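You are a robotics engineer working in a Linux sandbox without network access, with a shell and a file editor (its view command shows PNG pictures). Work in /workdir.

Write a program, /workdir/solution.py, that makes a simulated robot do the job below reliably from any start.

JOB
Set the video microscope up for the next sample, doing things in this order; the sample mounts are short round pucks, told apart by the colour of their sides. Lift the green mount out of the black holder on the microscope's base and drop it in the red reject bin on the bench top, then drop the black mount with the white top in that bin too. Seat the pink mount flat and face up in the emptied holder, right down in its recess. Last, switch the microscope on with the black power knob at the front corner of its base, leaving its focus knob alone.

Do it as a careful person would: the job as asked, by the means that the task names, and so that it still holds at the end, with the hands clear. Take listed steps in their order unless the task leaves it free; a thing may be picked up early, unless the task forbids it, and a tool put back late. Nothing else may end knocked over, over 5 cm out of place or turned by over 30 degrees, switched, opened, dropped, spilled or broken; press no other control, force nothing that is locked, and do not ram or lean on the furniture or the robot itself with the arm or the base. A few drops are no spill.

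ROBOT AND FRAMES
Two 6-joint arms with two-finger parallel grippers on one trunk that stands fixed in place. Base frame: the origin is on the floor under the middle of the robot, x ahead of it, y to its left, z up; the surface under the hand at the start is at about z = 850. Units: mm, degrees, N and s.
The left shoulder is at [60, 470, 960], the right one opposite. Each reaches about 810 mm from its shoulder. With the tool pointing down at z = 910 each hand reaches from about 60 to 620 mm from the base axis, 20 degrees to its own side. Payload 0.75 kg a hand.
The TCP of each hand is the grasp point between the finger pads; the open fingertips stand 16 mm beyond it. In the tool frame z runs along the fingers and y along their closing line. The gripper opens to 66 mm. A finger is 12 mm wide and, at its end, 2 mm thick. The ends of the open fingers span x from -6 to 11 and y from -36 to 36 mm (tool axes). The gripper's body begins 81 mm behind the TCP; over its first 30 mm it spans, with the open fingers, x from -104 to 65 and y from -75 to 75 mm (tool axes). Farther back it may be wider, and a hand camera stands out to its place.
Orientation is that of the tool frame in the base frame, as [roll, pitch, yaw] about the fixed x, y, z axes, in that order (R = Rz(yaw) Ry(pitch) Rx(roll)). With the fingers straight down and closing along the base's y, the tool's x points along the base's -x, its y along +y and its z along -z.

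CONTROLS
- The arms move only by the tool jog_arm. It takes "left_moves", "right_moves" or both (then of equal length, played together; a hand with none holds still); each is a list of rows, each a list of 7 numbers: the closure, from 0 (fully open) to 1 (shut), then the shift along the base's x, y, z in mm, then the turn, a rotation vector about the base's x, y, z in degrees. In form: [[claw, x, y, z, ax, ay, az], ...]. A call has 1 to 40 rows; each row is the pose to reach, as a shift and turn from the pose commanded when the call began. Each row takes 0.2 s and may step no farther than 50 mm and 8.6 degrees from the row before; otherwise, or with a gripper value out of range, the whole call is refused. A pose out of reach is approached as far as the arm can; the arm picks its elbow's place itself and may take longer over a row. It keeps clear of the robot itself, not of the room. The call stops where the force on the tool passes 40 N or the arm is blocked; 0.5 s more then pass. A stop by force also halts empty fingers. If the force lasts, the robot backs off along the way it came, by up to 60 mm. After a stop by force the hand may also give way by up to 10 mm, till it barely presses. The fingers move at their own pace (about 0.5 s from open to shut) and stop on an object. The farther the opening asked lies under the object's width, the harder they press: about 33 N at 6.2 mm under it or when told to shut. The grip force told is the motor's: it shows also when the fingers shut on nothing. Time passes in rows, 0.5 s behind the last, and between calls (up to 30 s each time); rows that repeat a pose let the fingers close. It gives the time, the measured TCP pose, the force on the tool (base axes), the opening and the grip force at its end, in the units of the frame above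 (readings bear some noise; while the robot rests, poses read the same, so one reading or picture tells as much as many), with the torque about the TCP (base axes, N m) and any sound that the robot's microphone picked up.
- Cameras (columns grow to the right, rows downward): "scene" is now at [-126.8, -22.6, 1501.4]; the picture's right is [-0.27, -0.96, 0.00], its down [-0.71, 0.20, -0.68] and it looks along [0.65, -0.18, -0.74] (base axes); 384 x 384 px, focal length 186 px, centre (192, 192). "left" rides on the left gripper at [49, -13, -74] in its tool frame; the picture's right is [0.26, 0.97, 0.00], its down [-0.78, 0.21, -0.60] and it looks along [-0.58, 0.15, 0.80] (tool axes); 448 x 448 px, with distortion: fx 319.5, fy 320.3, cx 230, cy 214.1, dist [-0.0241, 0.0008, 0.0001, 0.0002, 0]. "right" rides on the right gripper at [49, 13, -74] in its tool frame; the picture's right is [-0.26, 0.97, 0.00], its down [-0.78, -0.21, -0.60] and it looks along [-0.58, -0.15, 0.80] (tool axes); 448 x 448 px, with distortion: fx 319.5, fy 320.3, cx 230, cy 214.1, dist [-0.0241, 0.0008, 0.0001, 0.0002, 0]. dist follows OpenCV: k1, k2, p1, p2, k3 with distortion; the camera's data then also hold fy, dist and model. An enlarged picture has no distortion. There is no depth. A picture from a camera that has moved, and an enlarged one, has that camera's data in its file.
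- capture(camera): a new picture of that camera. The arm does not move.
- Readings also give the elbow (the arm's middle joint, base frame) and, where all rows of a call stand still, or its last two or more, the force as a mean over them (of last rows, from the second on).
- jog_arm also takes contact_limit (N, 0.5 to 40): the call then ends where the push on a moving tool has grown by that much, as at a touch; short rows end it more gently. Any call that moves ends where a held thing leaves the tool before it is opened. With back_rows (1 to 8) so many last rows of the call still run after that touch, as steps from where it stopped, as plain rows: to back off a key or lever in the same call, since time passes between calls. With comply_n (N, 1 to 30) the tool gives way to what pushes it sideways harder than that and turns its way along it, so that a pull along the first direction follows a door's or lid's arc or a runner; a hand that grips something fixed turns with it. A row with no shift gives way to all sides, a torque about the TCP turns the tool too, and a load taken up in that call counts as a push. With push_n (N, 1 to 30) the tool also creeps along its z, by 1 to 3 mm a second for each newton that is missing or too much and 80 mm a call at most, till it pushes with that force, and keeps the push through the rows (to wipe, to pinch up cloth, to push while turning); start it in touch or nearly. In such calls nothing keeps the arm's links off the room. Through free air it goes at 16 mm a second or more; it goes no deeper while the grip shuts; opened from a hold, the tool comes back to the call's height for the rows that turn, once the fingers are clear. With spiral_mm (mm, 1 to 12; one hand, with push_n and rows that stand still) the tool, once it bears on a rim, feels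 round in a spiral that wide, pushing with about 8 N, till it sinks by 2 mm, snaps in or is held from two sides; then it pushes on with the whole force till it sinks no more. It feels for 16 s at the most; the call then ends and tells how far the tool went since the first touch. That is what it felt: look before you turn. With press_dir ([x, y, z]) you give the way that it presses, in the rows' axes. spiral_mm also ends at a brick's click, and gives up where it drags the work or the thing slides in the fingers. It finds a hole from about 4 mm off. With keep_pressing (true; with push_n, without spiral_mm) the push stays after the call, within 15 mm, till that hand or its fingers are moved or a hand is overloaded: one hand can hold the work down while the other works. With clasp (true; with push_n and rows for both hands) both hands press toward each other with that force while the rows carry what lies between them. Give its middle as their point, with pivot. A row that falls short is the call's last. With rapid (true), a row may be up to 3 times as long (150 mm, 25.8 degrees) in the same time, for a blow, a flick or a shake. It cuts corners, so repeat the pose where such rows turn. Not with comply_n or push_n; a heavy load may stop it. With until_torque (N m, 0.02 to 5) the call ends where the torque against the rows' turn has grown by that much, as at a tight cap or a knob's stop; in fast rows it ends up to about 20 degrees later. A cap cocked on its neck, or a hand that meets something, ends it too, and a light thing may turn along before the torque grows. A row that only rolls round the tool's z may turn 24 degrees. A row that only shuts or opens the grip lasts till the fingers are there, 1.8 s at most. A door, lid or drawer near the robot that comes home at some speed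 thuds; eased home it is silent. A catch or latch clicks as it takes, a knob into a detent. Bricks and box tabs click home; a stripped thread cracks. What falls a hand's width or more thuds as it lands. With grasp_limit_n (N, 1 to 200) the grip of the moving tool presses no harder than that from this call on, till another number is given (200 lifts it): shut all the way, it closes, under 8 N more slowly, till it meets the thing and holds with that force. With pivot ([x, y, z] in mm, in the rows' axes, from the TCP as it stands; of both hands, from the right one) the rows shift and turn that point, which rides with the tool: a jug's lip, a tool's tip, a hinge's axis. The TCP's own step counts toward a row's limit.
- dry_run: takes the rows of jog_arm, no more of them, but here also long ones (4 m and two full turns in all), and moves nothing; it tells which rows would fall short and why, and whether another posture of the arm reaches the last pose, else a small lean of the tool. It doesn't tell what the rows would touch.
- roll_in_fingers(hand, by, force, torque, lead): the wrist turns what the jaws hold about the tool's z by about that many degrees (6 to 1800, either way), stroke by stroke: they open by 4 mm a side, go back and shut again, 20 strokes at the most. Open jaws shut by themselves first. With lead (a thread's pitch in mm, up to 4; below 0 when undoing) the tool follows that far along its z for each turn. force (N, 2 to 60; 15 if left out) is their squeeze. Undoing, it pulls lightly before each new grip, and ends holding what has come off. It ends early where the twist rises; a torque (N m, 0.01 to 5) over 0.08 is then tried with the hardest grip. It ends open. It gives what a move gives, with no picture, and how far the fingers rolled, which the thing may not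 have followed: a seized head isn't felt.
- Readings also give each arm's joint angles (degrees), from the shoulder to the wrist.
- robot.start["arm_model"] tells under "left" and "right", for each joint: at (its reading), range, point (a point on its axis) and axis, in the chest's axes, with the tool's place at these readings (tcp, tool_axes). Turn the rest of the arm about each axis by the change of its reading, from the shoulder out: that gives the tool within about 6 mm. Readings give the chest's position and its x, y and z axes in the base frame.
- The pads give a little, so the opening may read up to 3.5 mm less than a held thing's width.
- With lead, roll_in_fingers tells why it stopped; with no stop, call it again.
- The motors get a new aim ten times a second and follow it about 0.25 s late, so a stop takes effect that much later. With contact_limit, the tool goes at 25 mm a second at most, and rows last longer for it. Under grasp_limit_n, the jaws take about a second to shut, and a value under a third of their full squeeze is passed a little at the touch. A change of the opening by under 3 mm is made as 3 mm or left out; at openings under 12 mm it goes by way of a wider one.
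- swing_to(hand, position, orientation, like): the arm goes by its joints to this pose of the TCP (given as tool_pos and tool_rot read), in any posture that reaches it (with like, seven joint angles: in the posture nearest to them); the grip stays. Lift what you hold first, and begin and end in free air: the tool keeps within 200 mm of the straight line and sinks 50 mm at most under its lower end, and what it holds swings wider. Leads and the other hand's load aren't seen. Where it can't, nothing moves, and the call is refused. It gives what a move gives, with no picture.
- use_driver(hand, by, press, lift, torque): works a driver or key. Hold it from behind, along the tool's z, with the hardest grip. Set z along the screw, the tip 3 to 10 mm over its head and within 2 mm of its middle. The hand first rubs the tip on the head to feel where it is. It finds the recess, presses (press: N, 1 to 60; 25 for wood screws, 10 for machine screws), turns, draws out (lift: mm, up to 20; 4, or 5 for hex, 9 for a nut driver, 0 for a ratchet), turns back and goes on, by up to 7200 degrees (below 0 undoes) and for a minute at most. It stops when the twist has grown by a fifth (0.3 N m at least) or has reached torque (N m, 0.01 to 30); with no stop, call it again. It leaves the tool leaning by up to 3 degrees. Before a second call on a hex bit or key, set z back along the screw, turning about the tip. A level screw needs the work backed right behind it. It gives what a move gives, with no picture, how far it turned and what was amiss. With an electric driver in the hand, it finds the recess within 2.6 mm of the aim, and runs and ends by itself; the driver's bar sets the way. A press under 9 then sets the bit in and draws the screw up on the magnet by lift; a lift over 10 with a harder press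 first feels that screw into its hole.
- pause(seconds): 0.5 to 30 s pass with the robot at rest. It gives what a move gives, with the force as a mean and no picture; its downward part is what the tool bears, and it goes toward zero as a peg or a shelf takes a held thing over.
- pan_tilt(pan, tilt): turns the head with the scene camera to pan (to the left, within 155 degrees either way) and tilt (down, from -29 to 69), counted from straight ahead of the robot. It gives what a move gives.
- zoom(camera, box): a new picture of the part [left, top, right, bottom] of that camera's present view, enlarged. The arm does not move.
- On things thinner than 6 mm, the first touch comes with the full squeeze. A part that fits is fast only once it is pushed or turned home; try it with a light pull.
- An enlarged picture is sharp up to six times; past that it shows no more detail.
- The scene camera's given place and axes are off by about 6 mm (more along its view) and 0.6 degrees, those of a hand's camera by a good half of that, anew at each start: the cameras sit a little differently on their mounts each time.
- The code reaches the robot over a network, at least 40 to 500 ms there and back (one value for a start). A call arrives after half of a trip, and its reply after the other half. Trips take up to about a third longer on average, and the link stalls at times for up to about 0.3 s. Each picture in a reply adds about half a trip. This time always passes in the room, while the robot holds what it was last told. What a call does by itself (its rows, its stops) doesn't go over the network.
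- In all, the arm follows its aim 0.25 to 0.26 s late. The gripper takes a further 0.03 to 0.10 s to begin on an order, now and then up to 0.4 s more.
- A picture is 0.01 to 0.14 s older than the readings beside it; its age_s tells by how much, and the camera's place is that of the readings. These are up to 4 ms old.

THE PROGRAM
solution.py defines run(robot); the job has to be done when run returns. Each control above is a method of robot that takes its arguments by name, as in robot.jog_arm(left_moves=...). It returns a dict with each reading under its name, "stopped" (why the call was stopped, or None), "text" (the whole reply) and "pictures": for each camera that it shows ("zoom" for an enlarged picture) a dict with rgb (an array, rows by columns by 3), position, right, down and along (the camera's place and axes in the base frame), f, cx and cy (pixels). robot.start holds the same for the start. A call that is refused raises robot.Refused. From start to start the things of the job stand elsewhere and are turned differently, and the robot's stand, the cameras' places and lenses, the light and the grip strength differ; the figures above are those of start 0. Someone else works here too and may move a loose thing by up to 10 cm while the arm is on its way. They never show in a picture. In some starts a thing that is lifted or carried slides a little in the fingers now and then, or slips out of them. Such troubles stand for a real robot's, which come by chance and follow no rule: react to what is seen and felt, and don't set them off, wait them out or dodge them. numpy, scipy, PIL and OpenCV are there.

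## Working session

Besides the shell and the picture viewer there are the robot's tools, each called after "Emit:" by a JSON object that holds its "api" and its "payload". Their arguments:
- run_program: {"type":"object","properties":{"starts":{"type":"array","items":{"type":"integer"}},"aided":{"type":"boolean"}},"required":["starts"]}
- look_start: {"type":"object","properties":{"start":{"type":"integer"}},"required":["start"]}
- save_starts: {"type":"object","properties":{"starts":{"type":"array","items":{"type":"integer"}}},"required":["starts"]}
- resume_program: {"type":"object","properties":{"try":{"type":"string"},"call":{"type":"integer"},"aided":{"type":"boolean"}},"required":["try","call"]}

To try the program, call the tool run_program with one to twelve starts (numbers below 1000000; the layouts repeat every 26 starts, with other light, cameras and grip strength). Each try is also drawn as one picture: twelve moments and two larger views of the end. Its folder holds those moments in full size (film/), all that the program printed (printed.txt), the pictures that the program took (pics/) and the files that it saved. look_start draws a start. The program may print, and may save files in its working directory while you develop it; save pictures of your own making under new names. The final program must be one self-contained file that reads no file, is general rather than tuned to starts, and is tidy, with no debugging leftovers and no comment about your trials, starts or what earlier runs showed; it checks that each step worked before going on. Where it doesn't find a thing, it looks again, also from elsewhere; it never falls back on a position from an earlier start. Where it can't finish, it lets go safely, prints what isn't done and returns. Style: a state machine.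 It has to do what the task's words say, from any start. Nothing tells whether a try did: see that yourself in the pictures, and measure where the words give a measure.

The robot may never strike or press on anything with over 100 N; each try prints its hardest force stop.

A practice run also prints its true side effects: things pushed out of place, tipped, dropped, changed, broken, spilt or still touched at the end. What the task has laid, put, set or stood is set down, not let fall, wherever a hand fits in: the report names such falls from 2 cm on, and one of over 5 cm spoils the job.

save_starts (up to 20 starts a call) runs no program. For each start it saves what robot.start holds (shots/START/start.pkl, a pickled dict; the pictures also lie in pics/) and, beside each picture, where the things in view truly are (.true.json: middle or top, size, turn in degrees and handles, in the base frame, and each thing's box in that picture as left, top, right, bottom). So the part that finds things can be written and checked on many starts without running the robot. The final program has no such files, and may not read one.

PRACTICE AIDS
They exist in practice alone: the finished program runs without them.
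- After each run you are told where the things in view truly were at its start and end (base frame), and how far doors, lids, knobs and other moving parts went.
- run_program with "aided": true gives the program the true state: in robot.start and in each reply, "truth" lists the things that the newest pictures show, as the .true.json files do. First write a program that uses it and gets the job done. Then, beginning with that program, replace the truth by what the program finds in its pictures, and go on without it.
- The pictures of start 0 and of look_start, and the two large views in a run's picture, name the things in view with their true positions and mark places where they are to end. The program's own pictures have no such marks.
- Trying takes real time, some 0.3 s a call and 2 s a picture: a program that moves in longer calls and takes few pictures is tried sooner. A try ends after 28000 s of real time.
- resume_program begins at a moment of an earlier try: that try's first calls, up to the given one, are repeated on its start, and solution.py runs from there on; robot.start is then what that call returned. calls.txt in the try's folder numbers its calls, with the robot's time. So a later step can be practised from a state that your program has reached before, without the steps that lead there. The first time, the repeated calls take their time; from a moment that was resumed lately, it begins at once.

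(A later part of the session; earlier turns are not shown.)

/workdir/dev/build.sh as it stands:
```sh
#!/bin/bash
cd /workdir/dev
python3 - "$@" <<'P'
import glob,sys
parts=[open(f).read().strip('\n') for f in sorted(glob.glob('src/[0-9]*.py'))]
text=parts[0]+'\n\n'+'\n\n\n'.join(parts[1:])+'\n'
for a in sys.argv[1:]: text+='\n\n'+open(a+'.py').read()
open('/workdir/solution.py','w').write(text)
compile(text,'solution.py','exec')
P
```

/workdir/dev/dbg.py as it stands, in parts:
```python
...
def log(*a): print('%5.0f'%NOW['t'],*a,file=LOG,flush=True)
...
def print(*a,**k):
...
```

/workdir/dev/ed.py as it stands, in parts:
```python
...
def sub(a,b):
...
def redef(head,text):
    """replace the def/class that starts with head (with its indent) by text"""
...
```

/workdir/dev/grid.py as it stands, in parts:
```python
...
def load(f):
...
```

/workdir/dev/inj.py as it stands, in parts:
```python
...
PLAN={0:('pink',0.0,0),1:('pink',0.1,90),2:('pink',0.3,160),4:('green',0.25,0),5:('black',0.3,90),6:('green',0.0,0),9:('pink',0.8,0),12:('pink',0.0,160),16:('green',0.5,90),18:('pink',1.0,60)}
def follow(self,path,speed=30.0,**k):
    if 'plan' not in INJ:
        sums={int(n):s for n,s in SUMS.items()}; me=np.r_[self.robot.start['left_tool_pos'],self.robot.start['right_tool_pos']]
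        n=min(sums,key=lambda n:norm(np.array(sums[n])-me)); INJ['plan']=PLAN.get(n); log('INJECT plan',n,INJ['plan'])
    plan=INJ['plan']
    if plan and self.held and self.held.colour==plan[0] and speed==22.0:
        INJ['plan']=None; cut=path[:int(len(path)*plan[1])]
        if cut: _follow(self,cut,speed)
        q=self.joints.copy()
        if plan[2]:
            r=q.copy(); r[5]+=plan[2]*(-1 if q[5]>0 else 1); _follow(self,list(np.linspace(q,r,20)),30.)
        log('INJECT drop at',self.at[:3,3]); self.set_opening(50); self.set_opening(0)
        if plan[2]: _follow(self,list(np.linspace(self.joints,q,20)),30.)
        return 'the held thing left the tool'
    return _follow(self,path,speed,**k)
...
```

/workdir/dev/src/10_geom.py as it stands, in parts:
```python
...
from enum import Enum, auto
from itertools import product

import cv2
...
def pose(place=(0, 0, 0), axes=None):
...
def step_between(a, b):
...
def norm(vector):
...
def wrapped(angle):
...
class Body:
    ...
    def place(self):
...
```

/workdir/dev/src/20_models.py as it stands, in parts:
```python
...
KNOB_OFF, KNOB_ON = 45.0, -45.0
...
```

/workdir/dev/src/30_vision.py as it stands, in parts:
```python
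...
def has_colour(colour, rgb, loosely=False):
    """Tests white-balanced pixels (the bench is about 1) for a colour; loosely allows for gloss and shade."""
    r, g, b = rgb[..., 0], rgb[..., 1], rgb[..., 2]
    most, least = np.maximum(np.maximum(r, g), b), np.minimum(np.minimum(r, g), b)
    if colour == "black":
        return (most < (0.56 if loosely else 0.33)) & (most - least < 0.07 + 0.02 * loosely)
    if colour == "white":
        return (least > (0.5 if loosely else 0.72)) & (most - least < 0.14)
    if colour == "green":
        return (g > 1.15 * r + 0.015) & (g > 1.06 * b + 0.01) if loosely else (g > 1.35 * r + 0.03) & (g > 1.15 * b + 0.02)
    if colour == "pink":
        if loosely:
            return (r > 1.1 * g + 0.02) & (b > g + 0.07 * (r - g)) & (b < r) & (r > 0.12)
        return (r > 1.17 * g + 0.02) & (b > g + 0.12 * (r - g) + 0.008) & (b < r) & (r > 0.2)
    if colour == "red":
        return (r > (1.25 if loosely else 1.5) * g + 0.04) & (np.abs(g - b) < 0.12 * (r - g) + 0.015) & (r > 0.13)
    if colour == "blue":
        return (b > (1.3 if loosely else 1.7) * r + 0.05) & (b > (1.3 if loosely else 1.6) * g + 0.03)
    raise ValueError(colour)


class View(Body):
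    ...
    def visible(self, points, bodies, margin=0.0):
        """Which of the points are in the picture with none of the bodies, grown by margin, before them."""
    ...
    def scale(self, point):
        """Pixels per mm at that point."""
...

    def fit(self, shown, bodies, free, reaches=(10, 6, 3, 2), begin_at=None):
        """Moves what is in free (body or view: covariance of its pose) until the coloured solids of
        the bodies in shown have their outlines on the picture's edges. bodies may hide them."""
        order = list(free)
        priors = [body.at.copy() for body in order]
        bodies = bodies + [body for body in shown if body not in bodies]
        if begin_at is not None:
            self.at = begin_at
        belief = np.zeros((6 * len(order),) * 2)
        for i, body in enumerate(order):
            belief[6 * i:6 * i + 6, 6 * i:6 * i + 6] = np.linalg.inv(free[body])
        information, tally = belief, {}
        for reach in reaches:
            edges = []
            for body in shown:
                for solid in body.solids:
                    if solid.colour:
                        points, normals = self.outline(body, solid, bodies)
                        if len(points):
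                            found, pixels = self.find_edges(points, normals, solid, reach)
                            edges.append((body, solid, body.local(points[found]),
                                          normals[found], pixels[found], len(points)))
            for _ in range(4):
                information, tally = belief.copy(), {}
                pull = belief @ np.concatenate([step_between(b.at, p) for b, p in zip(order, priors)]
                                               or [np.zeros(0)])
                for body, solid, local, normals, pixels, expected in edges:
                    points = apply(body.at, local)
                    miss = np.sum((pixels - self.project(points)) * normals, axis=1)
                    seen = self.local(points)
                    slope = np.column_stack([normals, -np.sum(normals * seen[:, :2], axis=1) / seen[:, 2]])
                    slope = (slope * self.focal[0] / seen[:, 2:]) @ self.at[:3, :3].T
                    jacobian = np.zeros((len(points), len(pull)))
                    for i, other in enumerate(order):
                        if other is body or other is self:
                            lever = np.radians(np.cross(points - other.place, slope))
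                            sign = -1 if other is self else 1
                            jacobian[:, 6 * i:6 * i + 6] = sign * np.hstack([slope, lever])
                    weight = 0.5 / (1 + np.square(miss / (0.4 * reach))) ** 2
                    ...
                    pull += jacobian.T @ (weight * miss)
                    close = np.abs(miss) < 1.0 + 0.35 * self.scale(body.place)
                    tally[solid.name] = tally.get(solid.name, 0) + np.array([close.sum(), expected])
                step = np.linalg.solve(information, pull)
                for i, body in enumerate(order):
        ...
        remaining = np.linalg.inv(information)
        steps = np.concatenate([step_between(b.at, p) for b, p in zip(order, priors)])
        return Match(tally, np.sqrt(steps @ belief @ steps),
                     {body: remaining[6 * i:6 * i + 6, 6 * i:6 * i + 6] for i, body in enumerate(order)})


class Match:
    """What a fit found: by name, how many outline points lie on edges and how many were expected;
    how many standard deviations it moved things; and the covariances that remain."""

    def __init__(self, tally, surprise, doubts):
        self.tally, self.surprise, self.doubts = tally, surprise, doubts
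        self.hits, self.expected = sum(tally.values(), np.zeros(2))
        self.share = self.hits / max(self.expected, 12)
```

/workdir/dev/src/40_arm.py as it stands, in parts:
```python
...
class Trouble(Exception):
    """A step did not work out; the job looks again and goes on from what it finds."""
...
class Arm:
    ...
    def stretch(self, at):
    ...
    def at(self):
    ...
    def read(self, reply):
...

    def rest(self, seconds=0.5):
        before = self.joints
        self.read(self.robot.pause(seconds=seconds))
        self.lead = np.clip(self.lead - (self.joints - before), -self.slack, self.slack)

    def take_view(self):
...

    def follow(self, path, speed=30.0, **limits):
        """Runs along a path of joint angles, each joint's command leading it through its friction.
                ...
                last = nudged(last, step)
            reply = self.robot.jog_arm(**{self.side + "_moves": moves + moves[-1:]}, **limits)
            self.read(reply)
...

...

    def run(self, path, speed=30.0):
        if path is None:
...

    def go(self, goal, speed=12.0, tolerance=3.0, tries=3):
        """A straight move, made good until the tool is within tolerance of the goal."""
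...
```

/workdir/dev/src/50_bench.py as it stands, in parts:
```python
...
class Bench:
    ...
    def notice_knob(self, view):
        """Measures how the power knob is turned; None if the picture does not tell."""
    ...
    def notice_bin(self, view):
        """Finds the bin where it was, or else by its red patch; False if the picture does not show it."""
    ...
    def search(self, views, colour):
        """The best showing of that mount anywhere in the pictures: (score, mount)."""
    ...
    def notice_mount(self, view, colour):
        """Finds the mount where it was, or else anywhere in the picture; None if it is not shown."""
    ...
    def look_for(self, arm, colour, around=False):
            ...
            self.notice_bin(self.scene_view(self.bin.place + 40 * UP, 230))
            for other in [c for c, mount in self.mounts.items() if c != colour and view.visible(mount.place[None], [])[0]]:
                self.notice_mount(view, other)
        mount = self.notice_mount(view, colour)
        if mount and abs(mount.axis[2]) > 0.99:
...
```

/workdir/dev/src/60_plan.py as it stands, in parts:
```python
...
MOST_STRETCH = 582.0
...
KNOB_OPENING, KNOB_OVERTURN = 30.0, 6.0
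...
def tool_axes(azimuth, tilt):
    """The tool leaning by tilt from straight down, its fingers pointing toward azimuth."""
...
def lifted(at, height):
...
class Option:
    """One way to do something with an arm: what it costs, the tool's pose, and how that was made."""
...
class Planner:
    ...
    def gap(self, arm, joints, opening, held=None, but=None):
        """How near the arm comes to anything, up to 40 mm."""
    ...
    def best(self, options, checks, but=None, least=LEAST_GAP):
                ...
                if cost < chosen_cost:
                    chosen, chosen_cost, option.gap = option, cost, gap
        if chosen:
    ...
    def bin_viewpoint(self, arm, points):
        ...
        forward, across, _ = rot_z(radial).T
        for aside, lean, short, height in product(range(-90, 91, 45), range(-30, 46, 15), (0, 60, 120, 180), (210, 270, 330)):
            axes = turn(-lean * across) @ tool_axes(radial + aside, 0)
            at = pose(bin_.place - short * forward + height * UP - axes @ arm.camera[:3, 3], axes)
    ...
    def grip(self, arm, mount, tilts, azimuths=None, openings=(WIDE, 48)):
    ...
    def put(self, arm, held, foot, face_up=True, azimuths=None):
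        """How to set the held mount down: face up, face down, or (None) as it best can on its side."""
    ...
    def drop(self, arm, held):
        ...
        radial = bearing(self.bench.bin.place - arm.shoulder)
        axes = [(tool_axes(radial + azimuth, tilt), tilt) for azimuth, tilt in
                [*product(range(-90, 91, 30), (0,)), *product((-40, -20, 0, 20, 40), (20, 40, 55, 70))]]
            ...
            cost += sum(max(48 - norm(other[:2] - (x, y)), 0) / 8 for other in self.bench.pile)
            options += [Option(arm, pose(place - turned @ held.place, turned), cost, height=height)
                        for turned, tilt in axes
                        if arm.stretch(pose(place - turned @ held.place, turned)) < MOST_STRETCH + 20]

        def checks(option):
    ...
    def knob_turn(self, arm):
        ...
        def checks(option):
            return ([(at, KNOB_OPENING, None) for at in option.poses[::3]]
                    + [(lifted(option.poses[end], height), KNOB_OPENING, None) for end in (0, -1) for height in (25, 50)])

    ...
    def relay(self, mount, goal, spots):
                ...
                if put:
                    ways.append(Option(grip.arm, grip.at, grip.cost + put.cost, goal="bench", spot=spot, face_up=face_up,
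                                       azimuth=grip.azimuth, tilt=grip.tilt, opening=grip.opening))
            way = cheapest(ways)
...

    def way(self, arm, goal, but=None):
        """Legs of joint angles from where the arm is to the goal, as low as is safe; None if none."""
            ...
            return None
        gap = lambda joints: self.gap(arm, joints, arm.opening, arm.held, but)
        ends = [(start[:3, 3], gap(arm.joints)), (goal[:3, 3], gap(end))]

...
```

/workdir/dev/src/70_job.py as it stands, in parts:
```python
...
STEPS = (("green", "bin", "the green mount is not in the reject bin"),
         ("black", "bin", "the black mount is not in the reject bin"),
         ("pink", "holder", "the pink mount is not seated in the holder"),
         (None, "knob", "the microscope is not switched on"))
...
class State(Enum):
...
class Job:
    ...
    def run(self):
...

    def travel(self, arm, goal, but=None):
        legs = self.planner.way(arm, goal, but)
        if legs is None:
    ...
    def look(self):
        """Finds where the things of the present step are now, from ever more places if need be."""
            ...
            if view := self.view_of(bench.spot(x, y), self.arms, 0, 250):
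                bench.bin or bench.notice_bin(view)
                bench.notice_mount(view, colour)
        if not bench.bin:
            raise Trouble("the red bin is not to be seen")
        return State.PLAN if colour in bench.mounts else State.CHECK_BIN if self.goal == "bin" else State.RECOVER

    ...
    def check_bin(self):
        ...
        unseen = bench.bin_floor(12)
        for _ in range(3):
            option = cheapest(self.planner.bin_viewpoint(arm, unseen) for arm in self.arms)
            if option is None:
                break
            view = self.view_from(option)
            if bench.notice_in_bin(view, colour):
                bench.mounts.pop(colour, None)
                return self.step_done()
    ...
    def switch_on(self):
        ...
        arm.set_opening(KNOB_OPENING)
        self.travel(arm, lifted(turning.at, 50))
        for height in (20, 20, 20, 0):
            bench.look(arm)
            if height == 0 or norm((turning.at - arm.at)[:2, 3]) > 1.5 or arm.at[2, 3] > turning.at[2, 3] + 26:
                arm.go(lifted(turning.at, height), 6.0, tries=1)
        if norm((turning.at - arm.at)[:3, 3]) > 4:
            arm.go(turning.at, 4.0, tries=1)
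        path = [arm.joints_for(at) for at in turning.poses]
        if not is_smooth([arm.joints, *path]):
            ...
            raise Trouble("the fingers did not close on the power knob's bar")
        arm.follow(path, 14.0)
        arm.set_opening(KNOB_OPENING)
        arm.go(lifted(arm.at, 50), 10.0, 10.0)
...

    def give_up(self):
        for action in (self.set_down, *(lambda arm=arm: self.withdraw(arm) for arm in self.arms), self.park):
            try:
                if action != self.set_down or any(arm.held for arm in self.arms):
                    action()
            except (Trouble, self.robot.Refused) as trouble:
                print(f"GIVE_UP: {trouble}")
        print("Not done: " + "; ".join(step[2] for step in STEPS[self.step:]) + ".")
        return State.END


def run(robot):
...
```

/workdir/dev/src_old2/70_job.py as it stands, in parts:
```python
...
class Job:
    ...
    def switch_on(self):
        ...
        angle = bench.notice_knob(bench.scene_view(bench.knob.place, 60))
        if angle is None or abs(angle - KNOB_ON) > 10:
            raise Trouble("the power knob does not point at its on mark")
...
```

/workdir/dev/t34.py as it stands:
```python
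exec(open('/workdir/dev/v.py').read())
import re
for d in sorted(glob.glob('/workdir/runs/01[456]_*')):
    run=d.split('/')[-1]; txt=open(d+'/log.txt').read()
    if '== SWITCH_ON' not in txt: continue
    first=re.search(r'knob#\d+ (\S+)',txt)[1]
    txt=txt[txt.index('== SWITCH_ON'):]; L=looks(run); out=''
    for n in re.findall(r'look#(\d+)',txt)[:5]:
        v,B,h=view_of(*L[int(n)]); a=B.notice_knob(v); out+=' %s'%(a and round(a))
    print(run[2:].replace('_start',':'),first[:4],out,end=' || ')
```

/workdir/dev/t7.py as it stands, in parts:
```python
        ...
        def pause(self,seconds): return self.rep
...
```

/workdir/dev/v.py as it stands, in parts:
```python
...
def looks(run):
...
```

```bash
cd /workdir/dev; python3 - <<'P'
from ed import *
sub('''                bench.bin or bench.notice_bin(view)
                bench.notice_mount(view, colour)''','''                if not bench.bin:
                    bench.notice_bin(view)
                bench.notice_mount(view, colour)''')
sub('''        self.travel(arm, lifted(turning.at, 50))
        for height''','''        self.travel(arm, lifted(turning.at, 50))
        planned_for = bench.knob.yaw
        bench.notice_knob(bench.look(arm))
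        if abs(wrapped(bench.knob.yaw - planned_for)) > 14:
            raise Trouble("the power knob stands at another angle than was thought")
        for height''')
sub('''        for height in (20, 20, 20, 0):
            bench.look(arm)
            if height == 0 or norm((turning.at - arm.at)[:2, 3]) > 1.5 or arm.at[2, 3] > turning.at[2, 3] + 26:
                arm.go(lifted(turning.at, height), 6.0, tries=1)
        if norm((turning.at - arm.at)[:3, 3]) > 4:
            arm.go(turning.at, 4.0, tries=1)
''','''        for _ in range(3):
            arm.go(lifted(turning.at, 20), 6.0, tries=1)
            bench.look(arm)
            if norm((turning.at - arm.at)[:2, 3]) < 1.5:
                break
        arm.go(turning.at, 5.0, 4.0, tries=2)
''')
sub('''        for height in (20, 20, 20, 0):''','') if False else None
sub('''        arm.follow(path, 14.0)
''','''        arm.follow(path, 14.0)      # the knob's stop may end the turn
''')
sub('''def follow(self, path, speed=30.0, **limits):''','''def follow(self, path, speed):''')
sub(''' moves + moves[-1:]}, **limits)''',''' moves + moves[-1:]})''')
sub('''def run(self, path, speed=30.0):''','''def run(self, path, speed):''')
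sub('''    def rest(self, seconds=0.5):
        before = self.joints
        self.read(self.robot.pause(seconds=seconds))
        self.lead = np.clip(self.lead - (self.joints - before), -self.slack, self.slack)
''','''    def read_at_rest(self, reply):
        """Reads a reply to a call that left the joints' commands as they were."""
        before = self.joints
        self.read(reply)
        self.lead = np.clip(self.lead - (self.joints - before), -self.slack, self.slack)

    def rest(self):
        self.read_at_rest(self.robot.pause(seconds=0.5))
''')
sub('''        before = self.joints
        self.read(self.robot.jog_arm(**{self.side + "_moves": [[self.claw, 0, 0, 0, 0, 0, 0]] * 4}))
        self.lead = np.clip(self.lead - (self.joints - before), -self.slack, self.slack)''','''        self.read_at_rest(self.robot.jog_arm(**{self.side + "_moves": [[self.claw, 0, 0, 0, 0, 0, 0]] * 4}))''')
sub('''chosen, chosen_cost, option.gap = option, cost, gap''','''chosen, chosen_cost = option, cost''')
sub('''        axes = [(tool_axes(radial + azimuth, tilt), tilt) for azimuth, tilt in''','''        axes = [tool_axes(radial + azimuth, tilt) for azimuth, tilt in''')
sub('''            options += [Option(arm, pose(place - turned @ held.place, turned), cost, height=height)
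                        for turned, tilt in axes
                        if arm.stretch(pose(place - turned @ held.place, turned)) < MOST_STRETCH + 20]
''','''            poses = [pose(place - turned @ held.place, turned) for turned in axes]
            options += [Option(arm, at, cost, height=height) for at in poses if arm.stretch(at) < MOST_STRETCH + 20]
''')
# Match without names
sub('''        information, tally = belief, {}
        for reach''','''        for reach''')
sub('''                            edges.append((body, solid, body.local(points[found]),
                                          normals[found], pixels[found], len(points)))''','''                            edges.append((body, body.local(points[found]), normals[found], pixels[found]))
                            expected += len(points)''')
sub('''            edges = []
''','''            edges, expected = [], 0
''')
sub('''                information, tally = belief.copy(), {}
                pull = belief @ np.concatenate([step_between(b.at, p) for b, p in zip(order, priors)]
                                               or [np.zeros(0)])
                for body, solid, local, normals, pixels, expected in edges:''','''                information, hits = belief.copy(), 0
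                pull = belief @ np.concatenate([step_between(b.at, p) for b, p in zip(order, priors)])
                for body, local, normals, pixels in edges:''')
sub('''                    close = np.abs(miss) < 1.0 + 0.35 * self.scale(body.place)
                    tally[solid.name] = tally.get(solid.name, 0) + np.array([close.sum(), expected])
''','''                    hits += np.sum(np.abs(miss) < 1.0 + 0.35 * self.scale(body.place))
''')
sub('''return Match(tally, np.sqrt''','''return Match(hits, expected, np.sqrt''')
redef('class Match:','''class Match:
    """What a fit found: how many outline points lie on edges and how many were expected; how many
    standard deviations it moved things; and the covariances that remain."""

    def __init__(self, hits, expected, surprise, doubts):
        self.hits, self.expected, self.surprise, self.doubts = hits, expected, surprise, doubts
        self.share = hits / max(expected, 12)
''')
sub('''def fit(self, shown, bodies, free, reaches=(10, 6, 3, 2), begin_at=None):''','''def fit(self, shown, bodies, free, reaches, begin_at=None):''')
redef('def give_up(','''    def give_up(self):
        """Sets down what is held and clears the hands, each as far as it can still be done."""
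        actions = [self.set_down] if any(arm.held for arm in self.arms) else []
        for action in actions + [partial(self.withdraw, arm) for arm in self.arms] + [self.park]:
            try:
                action()
            except (Trouble, self.robot.Refused) as trouble:
                print(f"GIVE_UP: {trouble}")
        print("Not done: " + "; ".join(step[2] for step in STEPS[self.step:]) + ".")
        return State.END
''')
sub('''from itertools import product
''','''from functools import partial
from itertools import product
''')
sub('''        return (g > 1.15 * r + 0.015) & (g > 1.06 * b + 0.01) if loosely else (g > 1.35 * r + 0.03) & (g > 1.15 * b + 0.02)
''','''        if loosely:
            return (g > 1.15 * r + 0.015) & (g > 1.06 * b + 0.01)
        return (g > 1.35 * r + 0.03) & (g > 1.15 * b + 0.02)
''')
sub('''            for other in [c for c, mount in self.mounts.items() if c != colour and view.visible(mount.place[None], [])[0]]:
                self.notice_mount(view, other)
''','''            for other in list(self.mounts.values()):
                if other.colour != colour and view.visible(other.place[None], [])[0]:
                    self.notice_mount(view, other.colour)
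''')
sub('''        for aside, lean, short, height in product(range(-90, 91, 45), range(-30, 46, 15), (0, 60, 120, 180), (210, 270, 330)):''','''        for aside, lean, short, height in product(range(-90, 91, 45), range(-30, 46, 15),
                                                  range(0, 181, 60), (210, 270, 330)):''')
sub('''                    + [(lifted(option.poses[end], height), KNOB_OPENING, None) for end in (0, -1) for height in (25, 50)])''','''                    + [(lifted(option.poses[k], height), KNOB_OPENING, None) for k in (0, -1) for height in (25, 50)])''')
sub('''                    ways.append(Option(grip.arm, grip.at, grip.cost + put.cost, goal="bench", spot=spot, face_up=face_up,
                                       azimuth=grip.azimuth, tilt=grip.tilt, opening=grip.opening))''','''                    ways.append(Option(grip.arm, grip.at, grip.cost + put.cost, azimuth=grip.azimuth, tilt=grip.tilt,
                                       opening=grip.opening, goal="bench", spot=spot, face_up=face_up))''')
sub('''        gap = lambda joints: self.gap(arm, joints, arm.opening, arm.held, but)
''','''        gap = partial(self.gap, arm, opening=arm.opening, held=arm.held)
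''')
sub('''    def way(self, arm, goal, but=None):''','''    def way(self, arm, goal):''')
sub('''    def travel(self, arm, goal, but=None):
        legs = self.planner.way(arm, goal, but)''','''    def travel(self, arm, goal):
        legs = self.planner.way(arm, goal)''')
P
grep -n 'travel(' src/70_job.py | grep but; grep -n 'self.lead = np.clip' src/*.py; ./build.sh dbg; python3 unused.py; python3 t34.py | cut -c1-200; sed -n '/def switch_on/,/def recover/p' src/70_job.py
```

```text
src/40_arm.py:119:        self.lead = np.clip(self.lead - (self.joints - before), -self.slack, self.slack)
['calibrate', 'carry', 'check_bin', 'finish', 'give_up', 'pick', 'plan', 'recover', 'survey', 'switch_on']
120 [] 1896
4:10 45.1  47 43 46 44 None || 4:11 42.7  43 48 44 45 None || 4:12 46.2  47 45 48 48 -45 || 4:14 45.6  47 48 48 48 -44 || 4:15 41.2  42 44 43 44 43 || 4:16 44.1  47 47 48 48 -46 || 4:17 45.0  44 45 47
    def switch_on(self):
        bench = self.bench
        turning = cheapest(self.planner.knob_turn(arm) for arm in self.arms)
        if turning is None:
            raise Trouble("no arm finds room to turn the power knob")
        arm = turning.arm
        arm.set_opening(KNOB_OPENING)
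        self.travel(arm, lifted(turning.at, 50))
        planned_for = bench.knob.yaw
        bench.notice_knob(bench.look(arm))
        if abs(wrapped(bench.knob.yaw - planned_for)) > 14:
            raise Trouble("the power knob stands at another angle than was thought")
        for _ in range(3):
            arm.go(lifted(turning.at, 20), 6.0, tries=1)
            bench.look(arm)
            if norm((turning.at - arm.at)[:2, 3]) < 1.5:
                break
        arm.go(turning.at, 5.0, 4.0, tries=2)
        path = [arm.joints_for(at) for at in turning.poses]
        if not is_smooth([arm.joints, *path]):
            raise Trouble(f"the {arm.side} wrist cannot make the turn")
        arm.set_opening(0)
        if not 3 < arm.opening < 19:
            raise Trouble("the fingers did not close on the power knob's bar")
        arm.follow(path, 14.0)      # the knob's stop may end the turn
        arm.set_opening(KNOB_OPENING)
        arm.go(lifted(arm.at, 50), 10.0, 10.0)
        angle = bench.notice_knob(bench.look(arm))
        if angle is None:
            self.park()
            angle = bench.notice_knob(bench.scene_view(bench.knob.place, 60))
        if angle is None or abs(angle - KNOB_ON) > 14:
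            raise Trouble("the power knob does not point at its on mark")
        return self.step_done()

    def recover(self):
```

```bash
cd /workdir/dev; python3 - <<'P'
from ed import *
sub('abs(angle - KNOB_ON) > 14','abs(angle - KNOB_ON) > 10')
P
sed -i 's/def follow(self,path,speed=30.0,\*\*k)/def follow(self,path,speed,**k)/' inj.py; ./build.sh dbg; cat > sumry.py <<'P'
import glob,re,sys,pickle
for d in sorted(glob.glob(f'/workdir/runs/{sys.argv[1]}_*'),key=lambda d:int(d.split('start')[1])):
    txt=open(d+'/log.txt').read(); out=[]
    for l in txt.split('\n'):
        if m:=re.search(r'route (\w)\w+ (\w+) c([\d.]+)',l): out.append(m[1]+m[2][:2]+m[3][:-2])
        elif m:=re.search(r'(inbin|seated)#(\d+) (\w)',l): out.append(m[1][0]+m[3]+('' if m[3]=='T' else m[2]))
        elif 'PRINT' in l and 'job is done' not in l: out.append('['+l[12:70]+']')
        elif 'STOP' in l or 'Traceback' in l: out.append('{'+l[:70]+'}')
    # mounts truly seen in the bin
    L=pickle.load(open(d+'/looks.pkl','rb')); most=0
    for r in L:
        T=r['truth'] or []; b=[t for t in T if t['name']=='reject bin']
        if b: most=max(most,sum(t['name']=='rough mount' and abs(t['centre'][0]-b[0]['centre'][0])<105 and abs(t['centre'][1]-b[0]['centre'][1])<105 and 864<t['centre'][2]<900 for t in T))
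    print(d.split('start')[1],' '.join(out),'inbin',most)
P
```

```text
(no output)
```

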